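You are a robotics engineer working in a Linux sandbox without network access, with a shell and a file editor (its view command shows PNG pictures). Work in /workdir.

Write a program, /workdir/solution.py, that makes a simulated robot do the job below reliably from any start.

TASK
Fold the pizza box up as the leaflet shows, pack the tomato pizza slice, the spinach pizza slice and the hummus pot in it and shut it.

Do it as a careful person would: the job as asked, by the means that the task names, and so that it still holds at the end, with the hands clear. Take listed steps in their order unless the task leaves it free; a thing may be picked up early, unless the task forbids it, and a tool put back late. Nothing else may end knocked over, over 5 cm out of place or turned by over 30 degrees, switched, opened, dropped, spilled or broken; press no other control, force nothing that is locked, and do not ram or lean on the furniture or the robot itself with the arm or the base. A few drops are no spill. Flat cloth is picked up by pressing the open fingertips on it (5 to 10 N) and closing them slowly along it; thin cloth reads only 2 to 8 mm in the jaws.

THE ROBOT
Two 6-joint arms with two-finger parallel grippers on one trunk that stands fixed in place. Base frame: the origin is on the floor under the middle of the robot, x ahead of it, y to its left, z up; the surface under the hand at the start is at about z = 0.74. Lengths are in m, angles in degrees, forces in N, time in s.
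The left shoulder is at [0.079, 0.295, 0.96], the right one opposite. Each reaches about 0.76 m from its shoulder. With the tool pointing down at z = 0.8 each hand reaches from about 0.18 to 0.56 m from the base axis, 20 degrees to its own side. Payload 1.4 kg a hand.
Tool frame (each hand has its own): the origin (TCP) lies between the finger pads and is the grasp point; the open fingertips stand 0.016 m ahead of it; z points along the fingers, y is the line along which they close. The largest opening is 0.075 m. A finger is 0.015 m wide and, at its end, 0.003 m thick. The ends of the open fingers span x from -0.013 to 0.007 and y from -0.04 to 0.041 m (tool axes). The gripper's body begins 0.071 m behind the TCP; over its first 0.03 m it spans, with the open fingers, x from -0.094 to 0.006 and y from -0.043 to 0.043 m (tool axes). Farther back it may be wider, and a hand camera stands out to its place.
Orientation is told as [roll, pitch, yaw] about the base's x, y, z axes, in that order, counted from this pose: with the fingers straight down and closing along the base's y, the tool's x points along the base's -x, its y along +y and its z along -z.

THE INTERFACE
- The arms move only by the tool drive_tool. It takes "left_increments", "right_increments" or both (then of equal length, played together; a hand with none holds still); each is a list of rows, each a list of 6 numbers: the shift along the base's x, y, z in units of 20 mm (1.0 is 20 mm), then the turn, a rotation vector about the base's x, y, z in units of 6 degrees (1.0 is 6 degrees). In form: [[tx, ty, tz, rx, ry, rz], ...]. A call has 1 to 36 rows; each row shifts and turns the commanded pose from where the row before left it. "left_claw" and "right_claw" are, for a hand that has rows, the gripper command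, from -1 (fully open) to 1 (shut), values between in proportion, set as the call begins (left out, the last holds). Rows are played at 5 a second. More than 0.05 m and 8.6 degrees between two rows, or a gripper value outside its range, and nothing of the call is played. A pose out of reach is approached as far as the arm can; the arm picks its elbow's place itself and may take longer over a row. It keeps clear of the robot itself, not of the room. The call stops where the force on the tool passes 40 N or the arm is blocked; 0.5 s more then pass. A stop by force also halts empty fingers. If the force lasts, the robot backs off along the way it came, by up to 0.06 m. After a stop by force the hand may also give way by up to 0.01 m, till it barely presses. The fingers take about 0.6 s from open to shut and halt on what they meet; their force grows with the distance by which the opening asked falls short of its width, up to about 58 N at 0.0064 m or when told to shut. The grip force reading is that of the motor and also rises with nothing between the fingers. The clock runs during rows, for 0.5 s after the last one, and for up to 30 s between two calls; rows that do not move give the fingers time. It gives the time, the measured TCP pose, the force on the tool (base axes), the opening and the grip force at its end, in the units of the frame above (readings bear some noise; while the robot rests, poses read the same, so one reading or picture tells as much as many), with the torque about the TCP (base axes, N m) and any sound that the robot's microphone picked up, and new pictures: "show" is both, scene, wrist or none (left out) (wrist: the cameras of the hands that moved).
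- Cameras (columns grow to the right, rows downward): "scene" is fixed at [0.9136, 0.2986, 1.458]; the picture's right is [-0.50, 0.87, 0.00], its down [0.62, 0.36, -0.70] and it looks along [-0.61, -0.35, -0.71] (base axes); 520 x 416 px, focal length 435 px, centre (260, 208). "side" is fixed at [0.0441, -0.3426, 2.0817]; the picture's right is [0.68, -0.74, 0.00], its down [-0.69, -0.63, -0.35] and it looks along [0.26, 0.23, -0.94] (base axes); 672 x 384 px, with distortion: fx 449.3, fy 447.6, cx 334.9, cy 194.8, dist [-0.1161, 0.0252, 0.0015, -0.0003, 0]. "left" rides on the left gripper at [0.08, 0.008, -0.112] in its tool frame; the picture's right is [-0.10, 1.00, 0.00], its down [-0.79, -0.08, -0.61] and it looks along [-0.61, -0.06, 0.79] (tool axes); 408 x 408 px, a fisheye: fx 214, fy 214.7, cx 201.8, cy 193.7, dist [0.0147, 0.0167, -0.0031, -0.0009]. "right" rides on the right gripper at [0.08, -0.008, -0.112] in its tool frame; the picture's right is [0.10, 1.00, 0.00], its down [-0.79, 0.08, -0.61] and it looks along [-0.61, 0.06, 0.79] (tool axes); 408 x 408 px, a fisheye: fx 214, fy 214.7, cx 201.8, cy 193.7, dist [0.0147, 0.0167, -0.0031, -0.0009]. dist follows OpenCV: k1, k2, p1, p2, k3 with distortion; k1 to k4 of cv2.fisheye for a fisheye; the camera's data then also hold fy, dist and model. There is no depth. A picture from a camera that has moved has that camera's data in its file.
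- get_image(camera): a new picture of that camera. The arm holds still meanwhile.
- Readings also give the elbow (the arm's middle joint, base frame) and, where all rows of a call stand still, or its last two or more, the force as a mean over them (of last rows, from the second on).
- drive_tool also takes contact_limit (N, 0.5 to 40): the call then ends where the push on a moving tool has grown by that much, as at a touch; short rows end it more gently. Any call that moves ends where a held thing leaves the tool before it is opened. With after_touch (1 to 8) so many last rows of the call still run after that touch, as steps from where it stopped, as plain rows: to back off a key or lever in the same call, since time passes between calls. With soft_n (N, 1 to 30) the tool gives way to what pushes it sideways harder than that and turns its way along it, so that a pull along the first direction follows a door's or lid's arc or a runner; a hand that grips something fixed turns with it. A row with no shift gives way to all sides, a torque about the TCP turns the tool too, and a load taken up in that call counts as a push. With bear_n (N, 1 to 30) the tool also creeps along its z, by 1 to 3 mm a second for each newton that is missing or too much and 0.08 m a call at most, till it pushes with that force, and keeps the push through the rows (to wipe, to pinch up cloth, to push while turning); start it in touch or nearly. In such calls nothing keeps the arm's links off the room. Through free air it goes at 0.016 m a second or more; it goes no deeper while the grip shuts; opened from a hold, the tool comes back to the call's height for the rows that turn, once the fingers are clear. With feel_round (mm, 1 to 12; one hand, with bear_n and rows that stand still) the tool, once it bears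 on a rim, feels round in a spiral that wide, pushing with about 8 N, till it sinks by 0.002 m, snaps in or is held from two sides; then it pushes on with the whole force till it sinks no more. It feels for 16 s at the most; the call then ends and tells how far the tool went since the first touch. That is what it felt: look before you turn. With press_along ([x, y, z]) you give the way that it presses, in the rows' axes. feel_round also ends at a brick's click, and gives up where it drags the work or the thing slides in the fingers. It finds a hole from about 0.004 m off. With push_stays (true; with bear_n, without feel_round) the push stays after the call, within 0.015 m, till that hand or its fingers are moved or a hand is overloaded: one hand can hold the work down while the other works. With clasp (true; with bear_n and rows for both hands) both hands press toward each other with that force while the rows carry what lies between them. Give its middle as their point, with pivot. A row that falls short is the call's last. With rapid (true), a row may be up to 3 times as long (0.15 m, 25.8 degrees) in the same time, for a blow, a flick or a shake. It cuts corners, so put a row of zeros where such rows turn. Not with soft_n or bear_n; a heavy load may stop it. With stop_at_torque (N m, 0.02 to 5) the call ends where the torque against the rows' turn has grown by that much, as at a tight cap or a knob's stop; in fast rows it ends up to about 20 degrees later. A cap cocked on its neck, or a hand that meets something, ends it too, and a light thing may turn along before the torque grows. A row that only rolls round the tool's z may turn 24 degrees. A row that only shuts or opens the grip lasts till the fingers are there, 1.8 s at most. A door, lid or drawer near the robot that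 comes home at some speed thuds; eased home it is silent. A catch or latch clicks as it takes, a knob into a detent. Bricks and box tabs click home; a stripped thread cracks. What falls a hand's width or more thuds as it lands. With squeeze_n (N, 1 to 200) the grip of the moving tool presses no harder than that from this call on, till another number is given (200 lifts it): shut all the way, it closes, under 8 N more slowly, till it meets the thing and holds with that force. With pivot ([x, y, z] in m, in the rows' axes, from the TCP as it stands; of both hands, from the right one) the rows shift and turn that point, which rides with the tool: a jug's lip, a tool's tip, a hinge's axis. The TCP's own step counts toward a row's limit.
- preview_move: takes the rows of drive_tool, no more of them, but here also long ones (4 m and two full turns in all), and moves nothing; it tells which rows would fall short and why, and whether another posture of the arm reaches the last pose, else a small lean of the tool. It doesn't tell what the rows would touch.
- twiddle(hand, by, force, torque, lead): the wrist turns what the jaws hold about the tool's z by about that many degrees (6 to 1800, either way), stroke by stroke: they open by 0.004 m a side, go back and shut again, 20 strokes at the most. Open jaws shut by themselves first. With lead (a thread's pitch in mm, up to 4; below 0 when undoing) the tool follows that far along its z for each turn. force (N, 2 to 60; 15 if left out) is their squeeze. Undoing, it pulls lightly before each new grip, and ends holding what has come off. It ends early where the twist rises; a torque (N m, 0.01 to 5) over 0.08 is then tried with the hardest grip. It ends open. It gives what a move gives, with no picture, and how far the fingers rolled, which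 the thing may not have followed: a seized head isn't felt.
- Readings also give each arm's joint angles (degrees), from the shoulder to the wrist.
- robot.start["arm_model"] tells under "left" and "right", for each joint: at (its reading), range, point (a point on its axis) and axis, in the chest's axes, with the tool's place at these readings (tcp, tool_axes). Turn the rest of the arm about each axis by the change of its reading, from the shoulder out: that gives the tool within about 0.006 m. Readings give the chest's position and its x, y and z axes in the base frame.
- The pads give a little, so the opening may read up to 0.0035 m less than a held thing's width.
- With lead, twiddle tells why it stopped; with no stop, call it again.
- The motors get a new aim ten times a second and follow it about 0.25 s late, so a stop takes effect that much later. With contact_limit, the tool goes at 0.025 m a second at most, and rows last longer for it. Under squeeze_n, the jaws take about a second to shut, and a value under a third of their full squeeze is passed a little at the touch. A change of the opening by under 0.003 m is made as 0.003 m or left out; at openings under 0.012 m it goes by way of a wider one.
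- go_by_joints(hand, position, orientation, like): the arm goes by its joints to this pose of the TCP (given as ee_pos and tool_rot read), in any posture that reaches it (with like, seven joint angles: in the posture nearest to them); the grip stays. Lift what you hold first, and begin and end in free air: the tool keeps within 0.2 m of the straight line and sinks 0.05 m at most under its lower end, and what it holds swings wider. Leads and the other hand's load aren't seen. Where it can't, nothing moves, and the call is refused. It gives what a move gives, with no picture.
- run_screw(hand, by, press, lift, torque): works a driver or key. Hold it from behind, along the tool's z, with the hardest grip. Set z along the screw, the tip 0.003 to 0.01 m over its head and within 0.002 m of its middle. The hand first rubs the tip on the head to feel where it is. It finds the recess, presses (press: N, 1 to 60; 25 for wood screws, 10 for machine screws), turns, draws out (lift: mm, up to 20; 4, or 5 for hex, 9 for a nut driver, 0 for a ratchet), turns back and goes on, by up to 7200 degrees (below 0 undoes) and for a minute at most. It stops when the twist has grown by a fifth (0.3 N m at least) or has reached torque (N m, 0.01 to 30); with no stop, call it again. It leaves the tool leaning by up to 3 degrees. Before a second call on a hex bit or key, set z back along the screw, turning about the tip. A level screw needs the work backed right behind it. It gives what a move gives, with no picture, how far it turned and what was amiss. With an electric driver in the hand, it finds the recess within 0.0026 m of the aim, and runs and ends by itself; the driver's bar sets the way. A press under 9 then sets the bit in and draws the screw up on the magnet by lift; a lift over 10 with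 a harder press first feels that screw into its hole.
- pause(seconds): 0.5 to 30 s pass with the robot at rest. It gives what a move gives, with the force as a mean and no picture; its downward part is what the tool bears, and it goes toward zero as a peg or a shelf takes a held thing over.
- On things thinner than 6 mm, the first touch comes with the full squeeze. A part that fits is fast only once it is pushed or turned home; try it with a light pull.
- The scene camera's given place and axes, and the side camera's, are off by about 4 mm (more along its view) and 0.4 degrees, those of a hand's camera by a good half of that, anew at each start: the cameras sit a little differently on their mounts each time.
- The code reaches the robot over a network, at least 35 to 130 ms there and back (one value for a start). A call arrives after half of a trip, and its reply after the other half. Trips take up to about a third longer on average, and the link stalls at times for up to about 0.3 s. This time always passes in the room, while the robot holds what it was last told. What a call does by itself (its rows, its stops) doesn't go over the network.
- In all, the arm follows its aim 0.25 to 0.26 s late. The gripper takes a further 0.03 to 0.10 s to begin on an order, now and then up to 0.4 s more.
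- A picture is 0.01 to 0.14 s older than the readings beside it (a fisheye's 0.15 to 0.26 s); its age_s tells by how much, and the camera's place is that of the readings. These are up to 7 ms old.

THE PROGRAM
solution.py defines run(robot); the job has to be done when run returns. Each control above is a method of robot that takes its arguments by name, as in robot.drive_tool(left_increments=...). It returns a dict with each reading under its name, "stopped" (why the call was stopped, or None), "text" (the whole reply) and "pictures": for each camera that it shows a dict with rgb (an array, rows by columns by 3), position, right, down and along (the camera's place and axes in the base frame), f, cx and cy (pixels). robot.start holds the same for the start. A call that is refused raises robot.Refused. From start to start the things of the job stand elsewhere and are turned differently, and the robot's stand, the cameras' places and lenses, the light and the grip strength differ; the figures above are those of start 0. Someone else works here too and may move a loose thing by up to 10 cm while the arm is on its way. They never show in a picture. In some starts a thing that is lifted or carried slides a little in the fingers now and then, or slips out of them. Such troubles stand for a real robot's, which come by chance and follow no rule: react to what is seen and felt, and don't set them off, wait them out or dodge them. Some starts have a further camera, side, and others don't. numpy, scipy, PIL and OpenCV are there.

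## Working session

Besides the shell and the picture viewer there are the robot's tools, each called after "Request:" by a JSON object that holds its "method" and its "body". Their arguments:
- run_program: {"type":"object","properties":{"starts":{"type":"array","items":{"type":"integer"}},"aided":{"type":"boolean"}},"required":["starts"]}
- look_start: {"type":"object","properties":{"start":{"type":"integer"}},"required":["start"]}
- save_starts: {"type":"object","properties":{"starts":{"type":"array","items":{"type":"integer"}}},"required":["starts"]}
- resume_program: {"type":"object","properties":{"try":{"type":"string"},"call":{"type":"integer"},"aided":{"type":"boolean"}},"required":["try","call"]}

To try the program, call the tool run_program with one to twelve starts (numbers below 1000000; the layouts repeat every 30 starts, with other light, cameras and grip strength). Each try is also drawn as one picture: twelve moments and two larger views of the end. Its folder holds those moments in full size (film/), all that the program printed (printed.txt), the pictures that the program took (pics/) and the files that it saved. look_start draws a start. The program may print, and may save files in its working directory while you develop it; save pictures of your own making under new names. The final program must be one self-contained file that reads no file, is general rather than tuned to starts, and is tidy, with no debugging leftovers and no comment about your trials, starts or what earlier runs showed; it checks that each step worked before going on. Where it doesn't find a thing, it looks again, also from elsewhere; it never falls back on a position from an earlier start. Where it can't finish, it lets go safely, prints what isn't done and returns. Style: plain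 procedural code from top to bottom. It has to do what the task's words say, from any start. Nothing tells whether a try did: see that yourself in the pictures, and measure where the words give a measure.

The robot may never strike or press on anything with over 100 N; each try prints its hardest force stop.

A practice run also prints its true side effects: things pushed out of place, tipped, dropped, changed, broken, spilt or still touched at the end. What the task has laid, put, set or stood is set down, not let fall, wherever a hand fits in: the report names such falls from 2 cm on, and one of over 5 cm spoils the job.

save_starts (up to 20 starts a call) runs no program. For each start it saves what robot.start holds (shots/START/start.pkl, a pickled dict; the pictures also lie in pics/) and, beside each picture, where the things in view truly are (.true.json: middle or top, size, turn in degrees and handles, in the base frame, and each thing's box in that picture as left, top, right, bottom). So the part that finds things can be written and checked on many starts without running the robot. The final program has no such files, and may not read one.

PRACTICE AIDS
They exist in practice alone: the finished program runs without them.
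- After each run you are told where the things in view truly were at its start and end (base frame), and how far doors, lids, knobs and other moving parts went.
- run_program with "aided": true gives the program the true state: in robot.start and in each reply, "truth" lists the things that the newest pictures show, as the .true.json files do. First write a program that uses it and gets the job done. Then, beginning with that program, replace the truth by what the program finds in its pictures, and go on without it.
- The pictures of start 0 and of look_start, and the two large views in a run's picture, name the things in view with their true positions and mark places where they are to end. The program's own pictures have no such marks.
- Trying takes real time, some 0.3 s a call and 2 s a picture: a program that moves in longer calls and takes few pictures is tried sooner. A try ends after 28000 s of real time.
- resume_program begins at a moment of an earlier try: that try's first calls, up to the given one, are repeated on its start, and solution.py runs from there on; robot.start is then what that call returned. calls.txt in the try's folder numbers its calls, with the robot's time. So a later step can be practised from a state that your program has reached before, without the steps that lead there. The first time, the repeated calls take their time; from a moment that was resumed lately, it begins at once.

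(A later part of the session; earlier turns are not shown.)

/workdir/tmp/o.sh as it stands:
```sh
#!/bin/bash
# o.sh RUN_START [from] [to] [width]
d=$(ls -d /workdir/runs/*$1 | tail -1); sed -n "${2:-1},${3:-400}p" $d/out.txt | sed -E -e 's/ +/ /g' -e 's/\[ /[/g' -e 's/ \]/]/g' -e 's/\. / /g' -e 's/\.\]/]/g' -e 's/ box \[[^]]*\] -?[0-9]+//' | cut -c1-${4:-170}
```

```bash
cd /workdir; cat src/f_fold.py
```

```text
from e_place import *


# ---------------------------------------------------------------- folding the box

SIDES, WINGS = ("near side", "far side"), ("far wing", "near wing")
EARS = ("far back ear", "near back ear", "near front ear", "far front ear")
LATCHED = {"top": 82.0, "inner": 97.0, **dict.fromkeys(("front", *SIDES, *EARS[2:]), 89.5)}
STARTED = 9                                            # degrees from which a finger can push a panel up by its edge


def ray(angle):
    return np.array([cosd(angle), sind(angle)])


def sprung_back(angle):
    return max(0.0, 0.64 * (angle - 17))


def crease_frame(name, along):
    """In the box's frame: x runs out over the flat panel and y along its crease. Also the panel's length and width (mm)."""
    _, point, axis, outline = PANELS[name]
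    C = pose(point + np.abs(axis) * along / 1000, np.stack([np.cross([0, 0, 1.0], axis), -axis, [0, 0, 1]], 1))
    length, width = np.ptp(outline @ C[:2, :2], axis=0) * 1000
    return C, length - 2.8 * (name == "inner"), width


def first_lift(name, along, inside):
    """Start a flat panel: pinch it from so many mm inside its crease to its edge, and roll the hand over the inner finger."""
    C, length, _ = crease_frame(name, along)
    axes = turn(2.3 * C[:3, 1]) @ facing(90 * abs(C[0, 0]))
    inner, wide = -np.sign(axes[:, 1] @ C[:3, 0]), length + 13
    trail = []

    def at(z, jaws=wide):
        return spot(apply(C, mm(-inside, 0, z + 1.3)) * 1000, axes, (0, inner * jaws / 2, 16))

    approach("right", at(25), jaws=wide, squeeze_n=200)
    look("right")
    if (world["box"] @ C)[0, 3] < world["near edge"] + 0.01:
        raise Halted("the crease is not over the table")
    move("right", at(8), step=0.01)
    settle("right", at(8))
    world["play"][name] = 3.0
    move("right", at(0), step=0.003, push=(0, 0, 0))
    follow("right", [at(0)] * 3, (0, 0, -12))
    follow("right", [at(0, wide - 11 * min(1, k / 4)) for k in range(7)], (0, 0, -12), jaws=0, squeeze_n=9)
    T = true_pose("right")
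    follow("right", [T] * 4, (0, 0, -24))
    follow("right", [T] * 2, (0, 0, -24), jaws=0, squeeze_n=17)
    T = inverse(world["box"]) @ true_pose("right")
    print(f"pinched {opening('right') - length:.1f}, inner finger at", (apply(inverse(C) @ T, mm(0, inner * opening("right") / 2, 16)) * 1000).round(1))
    pivot, angle = apply(T, mm(0, inner * opening("right") / 2, 16)) * 1000, 0
    while angle < 42 and opening("right") > 0.6 * length:
        finger = (0, inner * opening("right") / 2, 16)
        follow("right", [spot(pivot, turn(-C[:3, 1] * (angle + k)) @ T[:3, :3], finger) for k in (2, 4, 6)],
               (0, 0, -24 + 0.3 * max(0, angle - 12)), finger)
        angle += 6
        trail.append(round(opening("right") - length, 1))
    print("rolled", trail)
    world["angles"][name] += sprung_back(angle - 6 * (opening("right") < 0.6 * length))
    world["play"][name] = 1.0
    T = true_pose("right")
    follow("right", [T] * 3 + [raised(T, z) for z in (2, 4, 6)], jaws=opening("right") + 8, squeeze_n=200)
    play("right", [world["right"]["command"]] * 2, WIDEST)
    move("right", T @ pose([0, 0, -0.045]), at(70))


def start_panel(name, along, stage):
    for inside in (5, 7.5, 3):
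        if world["angles"][name] < STARTED:
            place_box(stage)
            park("left")
            first_lift(name, along, inside)


def sweep(name, along, axes, top):
    """With the outer finger, push a started panel over to an angle from which it springs back to where it belongs."""
    C, length, width = crease_frame(name, along)
    finger = (7 * (abs(axes[2, 0]) > 0.1), np.sign(axes[:, 1] @ C[:3, 0]) * WIDEST / 2, 16)
    axes, start, bias = turn(4 * C[:3, 1]) @ axes, world["angles"][name], 0.0
    edge = length * ray(start) + 1.3 * ray(start - 90)
    lap = min(14.0, edge[1])                           # how far the fingertip reaches down past the edge
    grip = min(3.8, 1.5 + 2.5 * cosd(start))

    def at(out, up):
        return spot(apply(C, mm(out + bias, 0, up)) * 1000, axes, finger)

    def here():
        return apply(inverse(C), where("right", finger) / 1000)[::2] * 1000 - [bias, 0]

    def state():
        """The panel's angle as the fingertip tells it, and how far from the crease that bears on it."""
        out, up = here()
        if out > 1.3:
            return np.degrees(np.arctan2(up + lap, out) + 1.3 / length), np.clip(up if out < 8 else length, length - lap - 6, length - lap)
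        return np.degrees(np.arctan2(up, out) + 1.3 / np.hypot(out, up)), np.hypot(out, up)

    def place(angle, lever):
        return 1.3 * ray(angle - 90) + (length * ray(angle) - [0, lap] if angle < 90 else lever * ray(angle))

    def force(angle, lever, extra):
        moment = 0.88 * width * ramp(angle - start, -4, 17 + 0.56 * start) + 150 * (name in SIDES) * ramp(angle, 133, 142)
        if angle >= 90:
            return (moment / lever + extra) * ray(angle + 90) - ray(angle) * np.clip(1 + 0.4 * (lever - length + 10), 0.5, 3)
        inward = max(moment / length / max(sind(angle), 0.85), grip * (angle < 60)) + extra * max(sind(angle), 0.65)
        return np.array([-1, np.clip(((moment / length + extra) / inward - sind(angle)) / max(cosd(angle), 0.5), -0.3, 0.3)]) * inward

    def go(places, forces, fade):
        follow("right", [at(*p) for p in places], np.array(forces) @ C[:3, [0, 2]].T, finger, fade=fade)

    touch = edge - [0, lap]
    approach("right", at(edge[0] + 9, 70), jaws=WIDEST, squeeze_n=200)
    look("right")
    move("right", at(*touch + [9, 1]), step=0.01)
    settle("right", at(*touch + [9, 0]), 2)
    expect(name, start, 90)
    go([touch + [max(0, 9 - 3 * k), 0] for k in range(8)], [(-grip * ramp(k, 2, 5), 0) for k in range(8)], 1)
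    if start < 35:
        correct("right", raised(true_pose("right"), max(0, -here()[1])), true_joints("right"))
        bias = np.clip(here()[0] - edge[0], -6, 3)
    extra, checks = 0.8, [70, 115] * (name in WINGS)
    for _ in range(40):
        if checks and (state()[0] > checks[0] or extra > 3):
            track(**{name: state()[0]})
            look("right", shift=0.005)
            checks, bias = checks[1:], 0.0
            print("felt", state())
            expect(name, start, 90)
        angle, lever = state()
        if angle > top - 2 or extra > 4.4:
            break
        step = np.clip(0.6 * (top - angle), 4, 11)
        angles = angle + step * np.array([0.33, 0.67, 1])
        go([place(a, lever) for a in angles], [force(a, lever, extra) for a in angles], 2)
        DEV['peek'] and peek("right", f"felt {state()[0]:.0f} here {here()} extra {extra:.1f}", finger)
        extra = np.clip(0.95 * extra + 0.07 * (0.8 * step - state()[0] + angle), -2, 4.5)
    angle, lever = state()
    print(f"swept to {angle:.0f} lever {lever:.0f} extra {extra:.1f}")
    angles = np.linspace(angle, max(sprung_back(angle) - 2, 60), 7)[1:]
    go([place(a, lever) for a in angles], [force(a, lever, 0) * share for a, share in zip(angles, np.linspace(0.6, 0, 6))], 1)
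    (out, up), bias = place(angles[-1], lever), 0.0
    move("right", at(out + 12, up + 6), at(out + 14, 90), step=0.01)
    expect(name, sprung_back(angle), 25)


def raise_side(name, stage, lifts, hold, tilt):
    for panel in lifts:
        start_panel(panel, 0, stage)
    if STARTED <= world["angles"][name] < 84:
        place_box(stage)
        approach("right", spot((-110 if "near" in name else 110, -100, 110), facing(90, 28)))
        press_down("left", *hold, facing(0, -35, tilt), 25)
        sweep(name, -35, facing(90, 28), 155 if world["angles"][name] < 60 else 162)
        for end in ("front", "back"):
            expect(name.replace("side", end + " ear"), -20, 25)
        look("right")
        let_up("left")
    return world["angles"][name] >= 84 and min(world["angles"][panel] for panel in lifts) >= STARTED


def raise_near_side():
    return raise_side("near side", "start", ["near side"], (0, 60), 12)


def raise_far_side():
    return raise_side("far side", "sides", ["far side", "inner"], (-45, 50), 0)


def twist_ear(name):
    """Pinch an ear from above and turn it in about its crease."""
    out, ahead = 1 if "far" in name else -1, 1 if "front" in name else -1
    lever, side = 44 if out > 0 else 33, PANELS[name][0]

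    def at(angle, z, aside=0.0):
        way = ahead * (90 + out * angle)
        return spot((out * (91.5 + aside) + lever * cosd(way), ahead * 78.3 + lever * sind(way), z), facing(way - 180 * (out > 0)))

    start = next((a for a in np.arange(max(world["angles"][name], -25), 90, 3) if joint_room("right", at(a, 60)) > 4), 90)
    aside = 36 * cosd(world["angles"][side]) + lever * sind(start - world["angles"][name]) / max(cosd(start), 0.5)
    approach("right", at(start, 68, aside), jaws=50, squeeze_n=200)
    look("right")
    move("right", at(start, 32, aside), step=0.01)
    settle("right", at(start, 31, aside), 2)
    expect(name, start, 90)
    follow("right", [at(start, 31, aside * share) for share in (1, 1, 1, 0.7, 0.4, 0, 0)], jaws=0, squeeze_n=16)
    for a, b in ((start, 110), (110, 162), (162, 92)):
        follow("right", [at(angle, 31) for angle in np.linspace(a, b, int(abs(b - a) / 7) + 2)[1:]])
    follow("right", [at(92, 31)] * 3, jaws=20, squeeze_n=200)
    move("right", at(92, 100))
    expect(name, 84, 25)
    look("right", shift=0.005)


def fold_ears():
    place_box("ears")
    approach("right", spot((0, -130, 120), facing(45)))
    press_down("left", 55, 172, facing(0, -42), 16)
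    for name in EARS:
        if world["angles"][name] < 74:
            twist_ear(name)
    approach("right", spot((-10, -35, 110), facing(0, 17)))
    let_up("left")
    world["angles"].update(inner=10.0, top=-2.0)
    return min(world["angles"][name] for name in EARS) >= 74


def wall_top(angle):
    """Where the front wall's upper crease is (v, z) at this angle of the wall."""
    return np.array([81.5, 1.3]) + 49.1 * ray(angle)


def front_bend():
    """How far the inner wall is turned over against the front wall."""
    return world["angles"]["top"] + world["angles"]["inner"]


def expect_front(wall, bend):
    for name, angle in (("front", wall), ("top", bend / 2), ("inner", bend / 2)):
        expect(name, angle, 20)


def scoop():
    """Get the fingertips under the inner wall's edge and lift the whole front of the blank."""
    def at(v, z):
        return spot((-10, v, z), facing(0, -30))

    approach("left", at(196, 30), jaws=0, squeeze_n=200)
    look("left")
    move("left", at(196, 5), step=0.008)
    settle("left", at(196, 3), 2)
    expect_front(38, 22)
    for way in ([(196, 3, 0, 0), (183, 2.5, -1, 0), (179, 15, -1.5, 0), (174, 29, -2, 0), (168, 39.5, -2.3, 0)],
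                [(168, 39.5, -2, 0), (152, 56, -2.5, 0), (130, 70, -2.5, 0), (105, 79, -2.5, -0.5), (85, 81, -2.5, -1)]):
        extra = np.zeros(3)
        for rows in stretches(way, 4):
            extra = steer("left", [at(*row[:2]) for row in rows], np.c_[np.zeros(4), rows[:, 2:]], extra=extra)
    follow("left", [at(*row) for row in np.linspace((95, 84), (150, 100), 5)])
    move("left", spot((-30, 120, 125), facing(0, -5, 15)))
    look("left", "right")


def prebend(short):
    """Clamp the inner wall and the wall's top, so many mm short of the front wall, and bend them over against that."""
    def at(wall, slope, back=0):
        return spot((-10 - 0.27 * back, *(wall_top(wall) + (short + back) * ray(slope))), facing(0, slope - 90, 15))

    def now():
        return world["angles"]["front"], world["angles"]["front"] + front_bend()

    approach("left", at(*now(), 70), jaws=36, squeeze_n=200)
    look("left")
    wall, slope = now()
    move("left", at(wall, slope), step=0.01)
    settle("left", at(wall, slope))
    expect_front(23, 70)
    peek("left", "in")
    follow("left", [at(wall, slope)] * 5, jaws=0)
    peek("left", "clamped")
    way = [(wall, slope, 2), (0.6 * wall, 0.6 * slope + 40, 6), (0.25 * wall, 100, 9), (2, 112, 11), (2, 117, 12), (12, 108, 3), (27, 98, -1)]
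    for rows in stretches(way, 5):
        if where("left")[2] < wall_top(wall)[1] + short + 16:
            follow("left", [at(*row[:2]) for row in rows], [(0, *(row[2] * ray(row[0] - 90))) for row in rows])
            peek("left", f"{rows[-1, :2]}")
    stay("left", 3, jaws=36)
    move("left", true_pose("left") @ pose([0, 0, -0.07]), spot((-30, 120, 125), facing(0, -5, 15)))
    look("left", "right")


def roll():
    """With the outer finger, stand the front wall up; with the other, turn the inner wall down and squeeze it home."""
    def at(v, z, lean, jaws):
        return spot((-10, v, z), facing(0, -lean, 15), (0, jaws / 2, 16))

    def behind(wall):
        return wall_top(wall) - 11 * ray(wall) + (1.3 + 8 * sind(max(0, 50 - wall))) * ray(wall - 90)

    def astride(bend):
        """One fingertip behind the standing wall, the other on the inner wall: place, lean, opening and the push needed."""
        v, z = wall_top(88) + 6.8 * ray(88 + min(0.72 * bend, 92)) + 33 * ray(88 + bend) + 1.3 * ray(bend)
        low, load = min(z, np.interp(bend, [60, 110], [38, 33])), ramp(bend - bent, 0, 55)
        return 85, low, np.degrees(np.arctan2(z - low, 85 - v)), np.hypot(z - low, 85 - v), 3.2 * load - 4.4, -6 * load

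    start, bent = world["angles"]["front"], min(front_bend(), 85)
    first = astride(max(bent - 12, 50))
    approach("left", at(*behind(start) + [55, 58], 40, WIDEST), jaws=WIDEST, squeeze_n=200)
    look("left")
    move("left", at(*behind(start) + [10, -2], 40, WIDEST), step=0.01)
    expect_front(50, 95)
    way = [(*behind(start) + [10, -2], 40, WIDEST, 0, 0)]
    way += [(*behind(wall), np.interp(wall, [start, 88], [40, first[2]]), WIDEST, *ray(wall + 90) * np.interp(wall, [start, 75, 88], [0.5, 4, 4.4]))
            for wall in np.linspace(start, 88, 6)[1:]]
    way += [(*first[:3], jaws, *first[4:]) for jaws in np.linspace(WIDEST, first[3], 4)[1:]]
    way += [astride(bend) for bend in np.linspace(max(bent - 12, 50), 128, 6)[1:]] + [(85, z, 0, 36, -1, -7) for z in (20, 11, 10)]
    extra = np.zeros(3)
    for rows in stretches(way, 4):
        finger = (0, rows[-1, 3] / 2, 16)
        extra = 0.7 * steer("left", [at(*row[:4]) for row in rows], np.c_[np.zeros(4), rows[:, 4:]], finger, extra, 0.35, jaws=rows[-1, 3])
        peek("left", f"{rows[-1, :4].round()}", finger)
        if where("left", finger)[2] > rows[-1, 1] + 16:
            break
    height = where("left")[2]
    for squeeze in (15, 26, 36, 46, 58):
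        if height < 25 and opening("left") > 11:
            follow("left", [spot((-10, 76, height), facing(tilt=15))] * 6, jaws=0, squeeze_n=squeeze)
            peek("left", f"squeeze {squeeze}")
    home = height < 25 and 5 < opening("left") < 11
    for squeeze in (26, 20, 15, 11) if home else ():
        follow("left", [spot((-10, 77, where("left")[2]), facing(tilt=15))] * 5, (0, 0, -13), jaws=0, squeeze_n=squeeze)
        peek("left", f"ease {squeeze}")
    stay("left", 4, jaws=36 if home else WIDEST, squeeze_n=200)
    move("left", raised(true_pose("left"), 75) @ pose([0, 0, -0.015]))
    return home


def seat():
    """Press the front wall's top down so that the tabs go into their slots."""
    def at(z):
        return spot((0, 78, z), facing(-90, -8))

    approach("left", at(95), jaws=60, squeeze_n=200)
    look("left")
    move("left", at(61), step=0.01)
    settle("left", at(60))
    move("left", at(54), step=0.003, push=(0, 0, 0))
    for press in (7, 14, 21):
        follow("left", [at(53)] * 4, (0, 0, -press))
        peek("left", f"press {press}")
    let_up("left", 110)
    look("left")


def fold_front():
    if front_bend() < 165:
        place_box("front")
        approach("left", spot((0, 190, 110), facing(0, -30)))
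        press_down("right", -10, -35, facing(0, 17), 22)
        if world["angles"]["front"] < 15:
            scoop()
        short = 3.5
        for _ in range(3):
            before = front_bend()
            if before < 58 and world["angles"]["front"] + before > 30:
                prebend(short)
                short += 3 if front_bend() < before + 10 else -2.5
        world["heard"] = ""
        if front_bend() >= 50 and roll():
            world["angles"].update(LATCHED)
            world["doubts"] = {}
        else:
            look("left", "right")
        let_up("right")
    if front_bend() >= 165:
        park("right")
        seat()
    if world["heard"].count("click") >= 2:
        world["angles"].update(LATCHED)
        world["play"].update(dict.fromkeys(LATCHED, 0.05))
    return front_bend() >= 165 and world["heard"].count("click") >= 2


def raise_lid_parts():
    for name, along, stage in (("near wing", -220, "near wing"), ("far wing", -220, "lid"), ("flap", 0, "lid")):
        start_panel(name, along, stage)
    place_box("lid")
    approach("right", spot((60, -260, 110), facing(90, 12)))
    press_down("left", 0, -58, facing(0, -20), 26)
    for name, pull in zip(WINGS, (2.5, -2.5)):
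        if STARTED <= world["angles"][name] < 84:
            brace("left", (pull, 0, -26))
            sweep(name, -187, facing(90, 12), 165)
            look("right", shift=0.004)
    if STARTED <= world["angles"]["flap"] < 32:
        brace("left", (0, -2, -26))
        sweep("flap", 0, facing(), 100)
        look("right", shift=0.004)
    let_up("left")
    return min(world["angles"][name] for name in WINGS) >= 84 and world["angles"]["flap"] >= 32


def raise_back():
    """Take the lid by its flap and swing it up, taut, so that the back wall folds; then bend the flap in."""
    crease = (0, 0, 30)

    def at(angle, lean, back=0):
        return spot((-20, -81.5 - 202.7 * cosd(angle), 1.3 + 202.7 * sind(angle)), facing(0, lean, 30), (0, 0, 30 + back))

    start = world["angles"]["back"] + 0.76 * world["angles"]["lid"]
    lean = np.interp(start, [0, 45], [15, -5])
    approach("right", at(start, lean, 80), 105 + 3 * start, jaws=66, squeeze_n=200)
    look("right")
    move("right", at(start, lean, 2), step=0.01)
    settle("right", at(start, lean, 1), 2)
    follow("right", [at(start, lean)] * 8, jaws=0, squeeze_n=30)
    for name, angle in (("back", 40), ("lid", 2), ("flap", 45)):
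        expect(name, angle, 15)
    way = [(start, lean, 4, 0)] + [row for row in [(20, 8, 4, 0.6), (45, -2, 4, 0.9), (70, -12, 4, 1)] if row[0] > start + 5]
    for rows in stretches(way + [(97, -22, 4, 1.2), (97, -22, 4, 1.2), (70, -28, 2, 0), (48, -52, 2, -1), (48, -25, 1, -0.5), (48, -5, 0, 0)], 9):
        if opening("right") > 1.2:
            follow("right", [at(*row[:2]) for row in rows], [(0, *(pull * ray(180 - a) + lift * ray(90 - a))) for a, _, pull, lift in rows], crease)
    stay("right", 3, jaws=60, squeeze_n=200)
    move("right", true_pose("right") @ pose([0, 0, -0.06]))
    look("right")


def stand_back():
    place_box("lid")
    press_down("left", 0, -10, facing(0, -27, 8), 18)
    raise_back()
    let_up("left")
    return world["angles"]["back"] >= 28
```

```bash
cd /workdir; cat src/d_see.py
```

```text
from c_arm import *


# ---------------------------------------------------------------- looking

JOINT_DOUBT = np.array([0.3, 0.5, 0.5, 0.8, 0.8, 0.8])     # degrees by which a joint's offset may change between looks
LOOKOUTS = ((0.36, 0.33, 20, -10), (0.47, 0.12, 28, -10), (0.36, 0.0, 10, -10), (0.26, 0.17, 0, 0), (0.52, 0.0, 35, -25))
CELLS = np.stack(np.meshgrid(np.arange(0.15, 0.8, 0.01), np.arange(0.06, 0.5, 0.01), TABLE + np.arange(0.005, 0.1, 0.015), indexing="ij"), -1)


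def view_of(camera, picture, doubt=1.0):
    if camera in HANDS:
        T, J = forward(camera, true_joints(camera))
        J = J * np.repeat([np.pi / 180, 1], 3)[:, None] * JOINT_DOUBT * doubt
        covariance = J @ J.T + np.diag(np.repeat([0.001, 0.1], 3)) ** 2
        view = make_view(picture, T @ world[camera]["mount"], T[:3, 3], covariance, world["near edge"])
        return dict(view, camera=camera, joints=true_joints(camera))
    T = world["cameras"].get(camera, camera_pose(picture))
    spread = [0.001, 0.06] if camera in world["cameras"] else [0.004, 0.35]
    return dict(make_view(picture, T, T[:3, 3], np.diag(np.repeat(spread, 3)) ** 2, world["near edge"]), camera=camera)


def take_view(camera, doubt=1.0):
    return view_of(camera, world["robot"].get_image(camera=camera)["pictures"][camera], doubt)


def adopt(view):
    """Keep what a fit has shown about a camera's place."""
    if view["camera"] in HANDS:
        correct(view["camera"], view["pose"] @ inverse(world[view["camera"]]["mount"]), view["joints"])
    else:
        world["cameras"].setdefault(view["camera"], view["pose"])


def level(T):
    return pose([*T[:2, 3], TABLE], turn([0, 0, heading(T)]))


def heading(T):
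    return np.degrees(np.arctan2(T[1, 0], T[0, 0]))


def expect(name, angle, doubt):
    """Note the angle that a crease should have now, for the next look to check."""
    world["angles"][name], world["doubts"][name], world["play"][name] = float(angle), doubt, 2.0


def track(**angles):
    """Note the angles that the hands hold these creases at, so nearly that the next look only has to adjust them."""
    for name, angle in angles.items():
        world["angles"][name], world["play"][name] = float(angle), 1.5 if name == "back" else 4.0
        world["doubts"].pop(name, None)


def best_angles(views, box, angles, name):
    """Try all angles of a crease that is in doubt; those of the front and back walls go together with the bend above."""
    def rated(tries, index, reach):
        surprise = np.array([sum((one[key] - world["angles"][key]) ** 2 for key in one) for one in tries]) / world["doubts"][name] ** 2
        return scan_angles(views, box, [{**angles, **one} for one in tries], index, reach) - np.minimum(4, surprise / 2)

    def refined(one):
        spread = {**dict.fromkeys(HINGES, 0.1), **dict.fromkeys(one, 6.0)}
        found = fit_box([dict(view) for view in views], box, {**angles, **one}, [1e-4] * 3 + [0.01] * 3, spread, (8, 6, 4, 2))[1]
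        return {key: found[key] for key in one}

    index = EDGES[edges_moved_by([name]) & ~edges_moved_by({"flap"} & set(world["doubts"]) - {name})]
    if name not in ("front", "back"):
        tries = [{name: angle} for angle in np.arange(-60 if "ear" in name else 0, min(150, world["angles"][name] + 1.4 * world["doubts"][name]), 2.0)]
        return tries[np.argmax(np.convolve(np.pad(rated(tries, index, 1.5), 1, "edge"), [1, 2, 1], "valid"))]
    best = []
    for walls in np.arange(0, 108, 3.0).reshape(-1, 4):
        tries = [{"front": wall, "top": bend / 2, "inner": bend / 2} if name == "front" else {"back": wall, "lid": bend / 2}
                 for wall in walls[walls < 97] for bend in np.arange(0, 196, 6.0)]
        best.append(refined(tries[np.argmax(rated(tries, index[::2], 3.0))]))
    return best[np.argmax(rated(best, index, 1.5))]


def fit_state(views, box, shift):
    """The box's pose and angles that fit the views best, and the share of its edges that are found with them."""
    angles, doubts = dict(world["angles"]), world["doubts"]
    box_spread = [shift, shift, 0.0002, 0.1, 0.1, shift * 300]
    sure = EDGES[~edges_moved_by(doubts)]
    box, angles, _ = fit_box(views, box, angles, box_spread, world["play"], (14, 9, 6, 4), sure)
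    scanned = [name for name in HINGES if name in doubts and name not in ("top", "inner")]
    for name in scanned * min(len(scanned), 2):
        angles.update(best_angles(views, box, angles, name))
    box, angles, _ = fit_box(views, box, angles, box_spread, {**world["play"], **dict.fromkeys(doubts, 6.0)}, (4, 3, 2))
    supports = [edge_support(some, box, angles) for some in (views, [view for view in views if view["camera"] in HANDS])]
    return box, angles, max(found.sum() / (due.sum() + 10) for found, due in supports)


def look(*cameras, shift=0.002):
    """Take pictures and bring up to date where the box and the hands are; search if the box is not where it was."""
    views = [take_view(camera) for camera in cameras]
    given = [view["pose"] for view in views]
    box, angles, share = fit_state(views, world["box"], shift)
    if share < 0.56:
        others = [dict(view, pose=T) for view, T in zip(views, given)]
        others += [take_view(camera) for camera in world["cameras"] if camera not in cameras]
        again = fit_state(others, search_box(others, world["box"], world["angles"], 0.14, 30), 0.01)
        if again[2] > share:
            views, (box, angles, share) = others, again
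    world["share"] = share
    if share < 0.4:
        raise Halted("the box was not seen")
    moved = np.linalg.norm(box[:2, 3] - world["box"][:2, 3])
    world.update(box=level(box), angles=angles, doubts={})
    for view in views:
        adopt(view)
    if moved > 0.03 + shift:
        raise Halted("the box has been moved")
    return views


def calibrate_mount(hand, reply):
    """Measure a hand camera's place from a picture of its open fingers, and keep the clearest result."""
    arm, picture = world[hand], reply["pictures"][hand]
    given = inverse(read_pose(reply, hand)) @ camera_pose(picture)
    mount, share = fit_mount(picture, given, 1 if hand == "right" else -1)
    if share > arm.get("mount share", -1):
        arm["mount"], arm["mount share"] = mount if share > 0.5 else given, share


def over_table(x, y, z, tilt=0, yaw=0):
    return pose([x, y, z], turn([0, 0, yaw]) @ facing(tilt=tilt))


def find_blank():
    """Find the flat blank with all cameras, and with it where each camera truly is. Gives the views."""
    for x, y in ((0.29, 0.0), (0.25, 0.12), (0.33, -0.06)):
        move("right", over_table(x, -0.24 - y / 2, 0.97, 10), jaws=WIDEST, step=0.035)
        move("left", over_table(x, 0.13 + y, 0.97, 10), jaws=WIDEST, step=0.035)
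        world["cameras"] = {}
        fixed = [take_view(camera) for camera in world["robot"].start["pictures"] if camera not in HANDS]
        box = search_box(fixed, pose([0.44, -0.12, TABLE]), world["angles"], 0.28, 180)
        views = list(fixed)
        for hand in HANDS:
            reply = dict(world["reply"], **world["robot"].get_image(camera=hand))
            calibrate_mount(hand, reply)
            view = view_of(hand, reply["pictures"][hand], 3.0)
            view["pose"] = box @ inverse(search_box([view], box, world["angles"], 0.06, 8)) @ view["pose"]
            fit_box([view], box, world["angles"], [1e-4] * 3 + [0.01] * 3, world["play"], (14, 9, 6, 4))
            views.append(view)
        box, _, share = fit_state(views, box, 0.02)
        if share > 0.6:
            world["box"] = level(box)
            for view in views:
                adopt(view)
            return views
    raise NotDone("the box's blank was not found")


def table_end(views, axis, places, across):
    """Where along x or y, among these places, the pale table begins."""
    points = np.full((len(places), len(across), 3), TABLE)
    points[..., axis], points[..., 1 - axis] = places[:, None], across
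    step, score = np.eye(3)[axis] * 0.008, 0
    for view in views:
        pale = 1 - ramp(view["brown"], 0.15, 0.3)
        score = score + (seen_at(view, pale * view["free"], points + step) * seen_at(view, 1 - pale, points - step)).mean(1)
    score = np.convolve(score, [1, 2, 3, 2, 1], "same") / 9
    return places[score.argmax()] if score.max() > 0.25 else places[0]


def box_points(box):
    """Points along the edges of the box as it is folded now, if it stood at this place."""
    panels = placed_panels(box, world["angles"])[EDGE_PANEL[::2]]
    return np.einsum("nij,nj->ni", panels[:, :3, :3], EDGE_POINT[::2]) + panels[:, :3, 3]


def food_rim(name, T, margin=0.0):
    """Points round the top and the bottom of a piece."""
    size = FOOD_SIZE[name]
    corners = np.sign(RING[3::6]) * (size / 2 + margin)
    rim = RING * (size[0] / 2 + margin) if name == POT else np.linspace(corners, np.roll(corners, 1, 0), 20).reshape(-1, 3)
    return apply(T, np.vstack([rim, rim - [0, 0, size[2]]]))


def carve(view):
    """Strike out of the map of other things all cells round which a view shows only the table, the box or the food."""
    shapes = [apply(T, np.c_[outline, np.zeros(len(outline))])
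              for T, (_, _, _, outline) in zip(placed_panels(world["box"], world["angles"]), PANELS.values())]
    known = np.zeros(view["brown"].shape, np.uint8)
    for shape in shapes + [food_rim(name, T, 0.008) for name, T in world["food"].items()]:
        rim = np.linspace(shape, np.roll(shape, 1, 0), 6).reshape(-1, 3)
        pixels = project(view["picture"], apply(inverse(view["pose"]), rim))
        cv2.fillConvexPoly(known, cv2.convexHull(pixels.round().astype(np.int32)), 1)
    clear = view["free"] * np.maximum(cv2.dilate(known, np.ones((5, 5), np.uint8)), view["brown"] < 0.27)
    room = cv2.distanceTransform(clear.astype(np.uint8), cv2.DIST_L2, 3) / view["picture"]["f"]
    world["taken"] &= seen_at(view, room, CELLS) * np.linalg.norm(CELLS - view["pose"][:3, 3], axis=-1) < 0.005


def obstacles(without=None):
    """A search tree of points on the things on the table: all but the box, or all but one piece of food."""
    taken = world["taken"]
    standing = cv2.morphologyEx(taken[..., :2].all(2).astype(np.uint8), cv2.MORPH_OPEN, np.ones((3, 3), np.uint8))
    cells = CELLS[taken & (cv2.distanceTransform(1 - standing, cv2.DIST_L2, 3) < 2.5)[..., None]]
    points = [cells, cells + [0, 0, 0.01], [[0, 0, 0]]]
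    points += [food_rim(name, T, margin) for name, T in world["food"].items() if name != without for margin in (0, -0.012)]
    if without:
        points += [box_points(world["box"])] + [food_rim(name, world["box"] @ T) for name, T in world["packed"].items()]
    return cKDTree(np.vstack(points))


def in_box(T):
    return (np.abs(apply(inverse(world["box"]), T[:3, 3])[:2]) < (0.091, 0.081)).all()


def find_food(name, views, near=pose([0.5, 0.12, TABLE]), reach=0.34):
    """Search the table, or the neighbourhood of a place, for a piece of food. Gives whether it showed clearly."""
    T = level(near) @ pose([0, 0, FOOD_SIZE[name][2] + CARD * (reach < 0.2 and in_box(near))])
    T, score = search_food(views, name, T, reach, 180 if reach > 0.05 else 15)
    if score > 0.55:
        world["food"][name] = T
    return score > 0.55


def survey():
    """Find the blank, the food, the table's ends and what else stands on it."""
    world.update(angles=dict.fromkeys(HINGES, 0.0), play=dict.fromkeys(HINGES, 0.2), doubts={}, food={}, packed={}, attempts=[], box=np.eye(4))
    world["near edge"] = 0.0
    for hand in HANDS:
        calibrate_mount(hand, world["robot"].start)
    views = find_blank()
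    for x, y, tilt, yaw in LOOKOUTS[:2]:
        world["near edge"] = table_end(views, 0, np.arange(0.08, 0.45, 0.002), np.arange(-0.45, 0.3, 0.01))
        move("left", over_table(x, y, 0.98, tilt, yaw), step=0.035)
        try:
            views += look("left")[:1]
        except Halted:
            views.append(take_view("left"))
    for name in FOOD_SIZE:
        find_food(name, [view for view in views if view["camera"] != "right"])
    world["wall"] = table_end(views, 1, np.arange(-0.8, -0.3, 0.002), world["near edge"] + np.arange(0.02, 0.35, 0.01))
    world["far limit"] = box_points(world["box"])[:, 0].max() + 0.03
    world["taken"] = CELLS[..., 0] > world["near edge"] + 0.015
    for view in views:
        if view["camera"] in HANDS:
            carve(view)
    return views
```

```bash
cd /workdir; for k in 19 27 29; do echo "== $k"; tail -12 runs/104_start$k/out.txt | cut -c1-200; tail -8 runs/104_start$k/printed.txt | cut -c1-200; done
```

```text
== 19
    ~~~~~~^^^^^^^^^^^^^^^^^^^^^^^^^^^^^^^^^^^^^^^^^^^^^^^^^
  File "solution.py", line 807, in follow
    if play(hand, commands + commands[-1:] * rest, jaws, **options):
       ~~~~^^^^^^^^^^^^^^^^^^^^^^^^^^^^^^^^^^^^^^^^^^^^^^^^^^^^^^^^
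  File "solution.py", line 775, in play
    poses, shortfalls = fell_short(hand, reply, path), shortfalls + 1
                        ~~~~~~~~~~^^^^^^^^^^^^^^^^^^^
  File "solution.py", line 745, in fell_short
    raise Halted(reason)
<run_path>.Halted: the arm would meet the other arm

end: call 254 t 507.5 real 415 s cpu 43 s
== 27
    ~~~~~~^^^^^^^^^^^^^^^^^^^^^^^^^^^^^^^^^^^^^^^^^^^^^^^^^
  File "solution.py", line 807, in follow
    if play(hand, commands + commands[-1:] * rest, jaws, **options):
       ~~~~^^^^^^^^^^^^^^^^^^^^^^^^^^^^^^^^^^^^^^^^^^^^^^^^^^^^^^^^
  File "solution.py", line 775, in play
    poses, shortfalls = fell_short(hand, reply, path), shortfalls + 1
                        ~~~~~~~~~~^^^^^^^^^^^^^^^^^^^
  File "solution.py", line 745, in fell_short
    raise Halted(reason)
<run_path>.Halted: the arm would meet the other arm

end: call 255 t 483.6 real 396 s cpu 33 s
== 29
    ~~~~~~^^^^^^^^^^^^^^^^^^^^^^^^^^^^^^^^^^^^^^^^^^^^^^^^^
  File "solution.py", line 807, in follow
    if play(hand, commands + commands[-1:] * rest, jaws, **options):
       ~~~~^^^^^^^^^^^^^^^^^^^^^^^^^^^^^^^^^^^^^^^^^^^^^^^^^^^^^^^^
  File "solution.py", line 775, in play
    poses, shortfalls = fell_short(hand, reply, path), shortfalls + 1
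                        ~~~~~~~~~~^^^^^^^^^^^^^^^^^^^
  File "solution.py", line 745, in fell_short
    raise Halted(reason)
<run_path>.Halted: the arm would meet the other arm

end: call 290 t 583.9 real 458 s cpu 35 s
```

```bash
cd /workdir; for k in 19 27; do echo "== $k"; grep -v '^  *File\|^    \(~\|\^\)' runs/104_start$k/out.txt | grep -n "" | sed -n '/ears/,$p' | sed -E -e 's/ +/ /g' | cut -c1-200 | head -24; tail -4 runs/104_start$k/calls.txt | cut -c1-200; done
```

```text
== 19
52:> fold_ears 
53: > press_down left 55 172 16
54: look#14 left 0.56 corr [-2. 3. -8.] box [0.431, -0.215] -1 err [1. 3.] 0.1 
55: > twist_ear far back ear
56: look#15 right 0.72 corr [ 1. -1. 1.] box [0.43, -0.215] -1 err [2. 4.] 0.2 {inner: 6, top: -4} OFF {bend: 11/2}
57: look#16 right 0.76 corr [-1. -1. -1.] box [0.423, -0.209] -5 err [-1. -1.] 1.3 {fs: 86, fbe: 81} OFF {bend: 10/1}
58: > twist_ear near back ear
59: look#17 right 0.77 corr [ 0. -0. 1.] box [0.423, -0.209] -5 err [-1. 0.] 1.0 OFF {bend: 10/1}
60: look#18 right 0.83 corr [-1. 1. 1.] box [0.423, -0.209] -4 err [-1. 4.] -0.1 {nbe: 84, front: -2} OFF {bend: 7/2}
61: > twist_ear near front ear
62: look#19 right 0.69 corr [ 2. -1. -1.] box [0.423, -0.209] -4 err [-2. 5.] 0.1 OFF {bend: 7/2}
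63: look#20 right 0.83 corr [ 0. -1. -2.] box [0.423, -0.209] -4 err [1. 1.] 0.1 {nfe: 84} OFF {bend: 6/1}
64: > twist_ear far front ear
65: look#21 right 0.74 corr [0. 0. 3.] box [0.423, -0.209] -4 err [2. 2.] -0.1 OFF {bend: 6/1}
66: NOTE right hand out of reach, approached as far as the arm can: row 7 (row 7: the arm would meet the other arm; short by 0.007 m and 0.0 degrees)
67: ! Halted the arm would meet the other arm
68: ! Halted the arm would meet the other arm
69:> clear_hands 
70: NOTE left hand out of reach, approached as far as the arm can: row 2 (row 2: the arm would meet the other arm; short by 0.009 m and 1.0 degrees)
71: ! Halted the arm would meet the other arm
72: reply, path), shortfalls + 1
73: ~~~~~~~~~~^^^^^^^^^^^^^^^^^^^
74: raise Halted(reason)
75:<run_path>.Halted: the arm would meet the other arm
251 503.3 s drive_tool
252 504.5 s drive_tool
253 506.5 s drive_tool
254 507.5 s drive_tool
== 27
49:> fold_ears 
50: > press_down left 55 172 16
51: look#15 left 0.68 corr [-8. 4. -4.] box [0.384, -0.179] 8 err [0. 7.] -0.5 
52: > twist_ear far back ear
53: look#16 right 0.75 corr [-3. -1. -1.] box [0.384, -0.179] 8 err [0. 7.] -0.2 {top: -4, inner: 6} OFF {bend: 14/3}
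54: look#17 right 0.75 corr [-0. -1. -3.] box [0.384, -0.179] 7 err [-2. 5.] 0.3 {fbe: 82} OFF {bend: 14/2}
55: > twist_ear near back ear
56: look#18 right 0.80 corr [-1. 3. -0.] box [0.384, -0.179] 7 err [-1. 3.] 0.6 OFF {bend: 14/2}
57: look#19 right 0.84 corr [-1. -0. 2.] box [0.385, -0.179] 8 err [-1. 4.] -0.2 {nbe: 84, front: -3} OFF {bend: 13/3}
58: > twist_ear near front ear
59: look#20 right 0.63 corr [3. 1. 0.] box [0.385, -0.18] 8 err [-2. 7.] 0.0 OFF {bend: 12/3}
60: look#21 right 0.81 corr [-3. -3. -1.] box [0.386, -0.18] 8 err [-4. 3.] 0.1 {nfe: 83} OFF {nfe: 79/83, bend: 12/3}
61: > twist_ear far front ear
62: look#22 right 0.79 corr [ 0. -1. -1.] box [0.386, -0.18] 8 err [-3. 4.] -0.2 OFF {bend: 11/3}
63: NOTE right hand out of reach, approached as far as the arm can: row 6 (row 6: the arm would meet the other arm; short by 0.006 m and 1.0 degrees)
64: ! Halted the arm would meet the other arm
65: ! Halted the arm would meet the other arm
66:> clear_hands 
67: NOTE left hand out of reach, approached as far as the arm can: row 2 (row 2: the arm would meet the other arm; short by 0.012 m and 2.0 degrees)
68: ! Halted the arm would meet the other arm
69: reply, path), shortfalls + 1
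70: ~~~~~~~~~~^^^^^^^^^^^^^^^^^^^
71: raise Halted(reason)
72:<run_path>.Halted: the arm would meet the other arm
252 480.6 s drive_tool
253 480.7 s get_image
254 482.6 s drive_tool
255 483.6 s drive_tool
```

```bash
cd /workdir; cat src/dev.py | sed -n 1,140p
```

```text
# ================================================================ development only
import pickle, builtins, time, traceback, functools, copy, sys
np.set_printoptions(suppress=True, linewidth=200, precision=1)
TRUE = {'pizza box right side': 'near side', 'pizza box left side': 'far side', 'pizza box right front ear': 'near front ear',
        'pizza box left front ear': 'far front ear', 'pizza box right back ear': 'near back ear', 'pizza box left back ear': 'far back ear',
        'pizza box front wall': 'front', 'pizza box wall top': 'top', 'pizza box inner wall': 'inner', 'pizza box back wall': 'back',
        'pizza box lid': 'lid', 'pizza box lid flap': 'flap', 'pizza box right lid wing': 'near wing', 'pizza box left lid wing': 'far wing'}
DEV = {'angles': {}, 'things': {}, 'log': [], 'base': 0, 'shown': {}, 'out': None, 'peek': 0, 'depth': 0}


def print(*a, **k):
    builtins.print(' ' * DEV['depth'] + ' '.join(str(x) for x in a).replace('np.float64', ''), file=DEV['out'] or sys.stdout, flush=True)


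def abbr(k):
    return ''.join(w[0] for w in k.split()) if ' ' in k else k


def take_truth(reply):
    for t in reply.get('truth', []):
        if t['name'] in TRUE:
            DEV['angles'][TRUE[t['name']]] = t['now']
        else:
            DEV['things'][t['name']] = t


def true_box():
    b = DEV['things'].get('pizza box')
    return None if b is None else pose([*b['centre'][:2], 0.74], turn([0, 0, b['yaw'] - 180]))


class Spy:
    def __init__(self, robot):
        self.robot, self.start, self.Refused = robot, robot.start, robot.Refused

    def __getattr__(self, name):
        def call(**k):
            before = world.get('reply')
            reply = getattr(self.robot, name)(**k)
            take_truth(reply)
            if name == 'drive_tool':
                for h in HANDS:
                    if h + '_increments' in k:
                        rows = np.array(k[h + '_increments'])
                        gap = pose_error(world[h]['command'], read_pose(before, h))
                        q = np.array(before[h + '_joint angles'])[JOINTS]
                        rec = dict(call=ncall(), hand=h, gap=gap[:3] * 1000, turn=np.degrees(gap[3:]), lead=solve(h, world[h]['command'], q)[0] - q, rows=rows,
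                                   went=pose_error(read_pose(reply, h), read_pose(before, h)), stopped=reply.get('stopped'), force=reply[h + '_force'], push=world[h]['push'].copy(),
                                   line=[f'{f.name}:{f.lineno}' for f in traceback.extract_stack()[-7:-1] if f.name not in ('g', 'play', 'follow')], dt=reply['t'] - before['t'])
                        DEV.setdefault('drive', []).append(rec)
                        if reply.get('stopped'):
                            print('gap', rec['gap'], 'turn', rec['turn'], 'lead', rec['lead'], 'steps', (np.linalg.norm(rows[:, :3], axis=1) * 20).round(0), rec['line'][-2:])
            if reply.get('stopped'):
                print('STOPPED', reply['stopped'][:90])
            for l in reply.get('text', '').split('\n'):
                if 'reach' in l or 'itself' in l or 'clear' in l or l.startswith('heard'):
                    print('NOTE', l[:170])
            return reply
        return call


def ncall():
    return DEV['base'] + DEV['robot']._n - 1


def changes():
    out = {}
    for k, v in DEV['angles'].items():
        if abs(v - DEV['shown'].get(k, 0)) > 1.9:
            DEV['shown'][k] = v
            out[abbr(k)] = round(v)
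    return str(out).replace("'", '') if out else ''


def slim(view):
    return {k: copy.copy(v) for k, v in view.items() if k not in ('light', 'free', 'shade', 'brown')}


def fat(v):
    return dict(v, **make_view(v['picture'], v['pose'], v['centre'], v['covariance'], v.get('table', world.get('near edge', 0))))


def box_error():
    B = true_box()
    if B is None:
        return ''
    E = inverse(B) @ world['box']
    t = DEV['things']['pizza box']
    return f"box {t['centre'][:2]} {(t['yaw']) % 360 - 180:.0f} err {(E[:2, 3] * 1000).round(0)} {heading(E):.1f}" + (f" tilt {t['tilt']}" if t['tilt'] > 1 else '')


_look = look


def look(*cameras, **k):
    before = {h: true_pose(h) for h in HANDS}
    prior = dict(box=world['box'], angles=dict(world['angles']), doubts=dict(world['doubts']), play=dict(world['play']), cameras=dict(world['cameras']))
    DEV['given'] = []
    try:
        views = _look(*cameras, **k)
    except Halted as e:
        print(f"look#{len(DEV['log'])} {','.join(cameras)} {world['share']:.2f} {e}")
        DEV['log'].append(dict(views=DEV['given'][:len(cameras)], given=DEV['given'], prior=prior, box=world['box'], angles=dict(world['angles']), true_box=true_box(),
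                               true_angles=dict(DEV['angles']), things=copy.deepcopy(DEV['things']), call=ncall(), kw=k))
        raise
    off = {abbr(n): f"{world['angles'][n]:.0f}/{v:.0f}" for n, v in DEV['angles'].items() if abs(world['angles'][n] - v) > 4 and n not in ('top', 'inner')}
    bend = DEV['angles'].get('top', 0) + DEV['angles'].get('inner', 0)
    if DEV['angles'] and abs(bend - front_bend()) > 4:
        off['bend'] = f"{front_bend():.0f}/{bend:.0f}"
    corr = ' '.join(str((pose_error(true_pose(h), before[h])[:3] * 1000).round(0)) for h in cameras if h in HANDS)
    seen = changes() if DEV['angles'] else str({abbr(n): round(v) for n, v in world['angles'].items() if abs(v - prior['angles'][n]) > 2 or n in prior['doubts']}).replace("'", '')
    print(f"look#{len(DEV['log'])} {','.join(cameras)} {world['share']:.2f} corr {corr} {box_error()} {seen}", 'OFF ' + str(off).replace("'", '') if off else '')
    DEV['log'].append(dict(views=[slim(v) for v in views], given=DEV['given'], prior=prior, box=world['box'], angles=dict(world['angles']), true_box=true_box(),
                           true_angles=dict(DEV['angles']), things=copy.deepcopy(DEV['things']), call=ncall(), kw=k))
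    return views


_choose = choose_station


def choose_station(stage):
    B = _choose(stage)
    if B is not world['box']:
        print(f"station {stage} {B[0, 3]:.3f} {B[1, 3]:.3f} {heading(B):.0f} cost {station_cost(stage, B, obstacles(), np.inf):.0f}, here {station_cost(stage, world['box'], obstacles(), np.inf):.0f}")
    return B


_take_view = take_view


def take_view(camera, *a, **k):
    view = _take_view(camera, *a, **k)
    DEV.setdefault('given', []).append(slim(view))
    return view


_find_food = find_food


def find_food(name, views, near=None, reach=0.34):
```

```bash
cd /workdir; tmp/o.sh 104_start13 1 60 210
```

```text
> survey 
 look#0 left 0.79 corr [-1 -3 1] err [2 4] -0.0 
 look#1 left 0.76 corr [0 2 2] err [2 3] 0.1 
 food#0 tomato 3.28 err [2 2] -1
 food#1 spinac 2.81 err [3 2] 1
 food#2 hummus 3.74 err [6 1]
saved 01_survey at call 10 t 11.7
> raise_near_side 
 station start 0.440 -0.223 9 cost 6, here 100
 > slide_blank 
 > press_down right -20 -25 8
 look#2 right 0.65 corr [-1 -3 -10] err [6 5] 0.1 
 look#3 right,scene,side 0.83 corr [-1 -1 2] err [3 3] -0.3 
 station start 0.440 -0.247 10 cost 7, here 24
 > slide_blank 
 > press_down right -20 -25 8
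 look#4 right 0.63 corr [-0 0 -1] err [4 3] -0.4 
 look#5 right,scene,side 0.83 corr [-2 -0 0] err [3 2] 0.0 
 > first_lift near side 0 5
 look#6 right 0.84 corr [3 3 0] err [3 2] 0.0 
 pinched 0.8, inner finger at [1.1 1.2 0.6]
 rolled [(0.6), (0.4), (-0.1), (-3.1), (-3.3), (-3.6), (-4.9)]
 station start 0.440 -0.247 10 cost 9, here 17
 > press_down left 0 60 25
 look#7 left 0.73 corr [1 3 -2] err [2 2] 0.3 {ns: 18} 
 gap [-47.9 70.8 -98.7] turn [17.4 9.8 0.3] lead [-0.1 6.1 3.6 9.9 3.9 -1.8] steps [3 39 26 27 28 0] ['raise_side:1463', 'press_down:1162']
 STOPPED stopped in row 6 (left hand): the arm was blocked (hand on something outside); the command
 gap [-43.3 66.1 -92] turn [16.6 9 0.3] lead [-0.1 6 2.7 9.9 3.9 -1.8] steps [5 31 29 29 29 0] ['raise_side:1463', 'press_down:1162']
 STOPPED stopped in row 6 (left hand): the arm was blocked (hand on something outside); the command
 gap [-41.7 66 -87.2] turn [16.1 8.2 0.5] lead [-0.1 4.9 3.9 8.8 4.3 -1.8] steps [8 28 33 32 31 0] ['raise_side:1463', 'press_down:1162']
 STOPPED stopped in row 6 (left hand): the arm was blocked (hand on something outside); the command
 gap [-42.1 65.7 -87.1] turn [16.1 8.3 0.4] lead [0 4.9 3.9 9 4.3 -1.8] steps [8 28 33 32 31 0] ['raise_side:1463', 'press_down:1162']
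 STOPPED stopped in row 6 (left hand): the arm was blocked (hand on something outside); the command
 ! Halted the move was cut short again and again
 ! Halted the move was cut short again and again
> clear_hands 
look#8 left,right,scene,side 0.86 corr [1 -1 2] [-4 -2 6] err [3 2] 0.1 
> raise_near_side 
 station start 0.440 -0.235 10 cost 5, here 10
 > slide_blank 
 > press_down right -20 -25 8
 look#9 right 0.64 corr [-0 -1 -9] err [4 3] 0.0 
 look#10 right,scene,side 0.83 corr [-1 -1 1] err [3 3] 0.0 
 > press_down left 0 60 25
 look#11 left 0.73 corr [-0 2 -3] err [2 4] 0.3 
 gap [-46.3 65.8 -91.9] turn [15.9 9.6 0.3] lead [-0.1 5.8 3.5 9 3.4 -1.5] steps [5 32 27 28 28 0] ['raise_side:1463', 'press_down:1162']
 STOPPED stopped in row 6 (left hand): the arm was blocked (hand on something outside); the command
 gap [-45.8 61.6 -87.5] turn [15.5 9.1 0.1] lead [0.2 5.5 3.2 9 3.4 -1.6] steps [6 28 32 31 30 0] ['raise_side:1463', 'press_down:1162']
 STOPPED stopped in row 6 (left hand): the arm was blocked (hand on something outside); the command
 gap [-51.7 74.8 -95.8] turn [18.1 10.2 -0.1] lead [0 6.2 3.7 10.6 4.2 -2.3] steps [22 0] ['brace:1169', 'lean_on:794']
 STOPPED stopped in row 2 (left hand): the arm was blocked (hand on something outside); the command
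 gap [-53.5 78 -100.4] turn [19 10.7 0.1] lead [-0 6.3 3.8 11.2 4.5 -2.2] steps [34 34 34 34 0] ['brace:1169', 'lean_on:794']
 STOPPED stopped in row 5 (left hand): the arm was blocked (hand on something outside); the command
 gap [-53.4 77.9 -100.5] turn [19 10.7 0.1] lead [-0.1 6.4 3.9 11.2 4.6 -2.2] steps [34 34 34 34 0] ['brace:1169', 'lean_on:794']
 STOPPED stopped in row 5 (left hand): the arm was blocked (hand on something outside); the command
 ! Halted a push could not be kept up
 ! Halted a push could not be kept up
> clear_hands 
look#12 left,right,scene,side 0.87 corr [1 -1 1] [-3 1 6] err [3 2] 0.2 
> raise_near_side 
```

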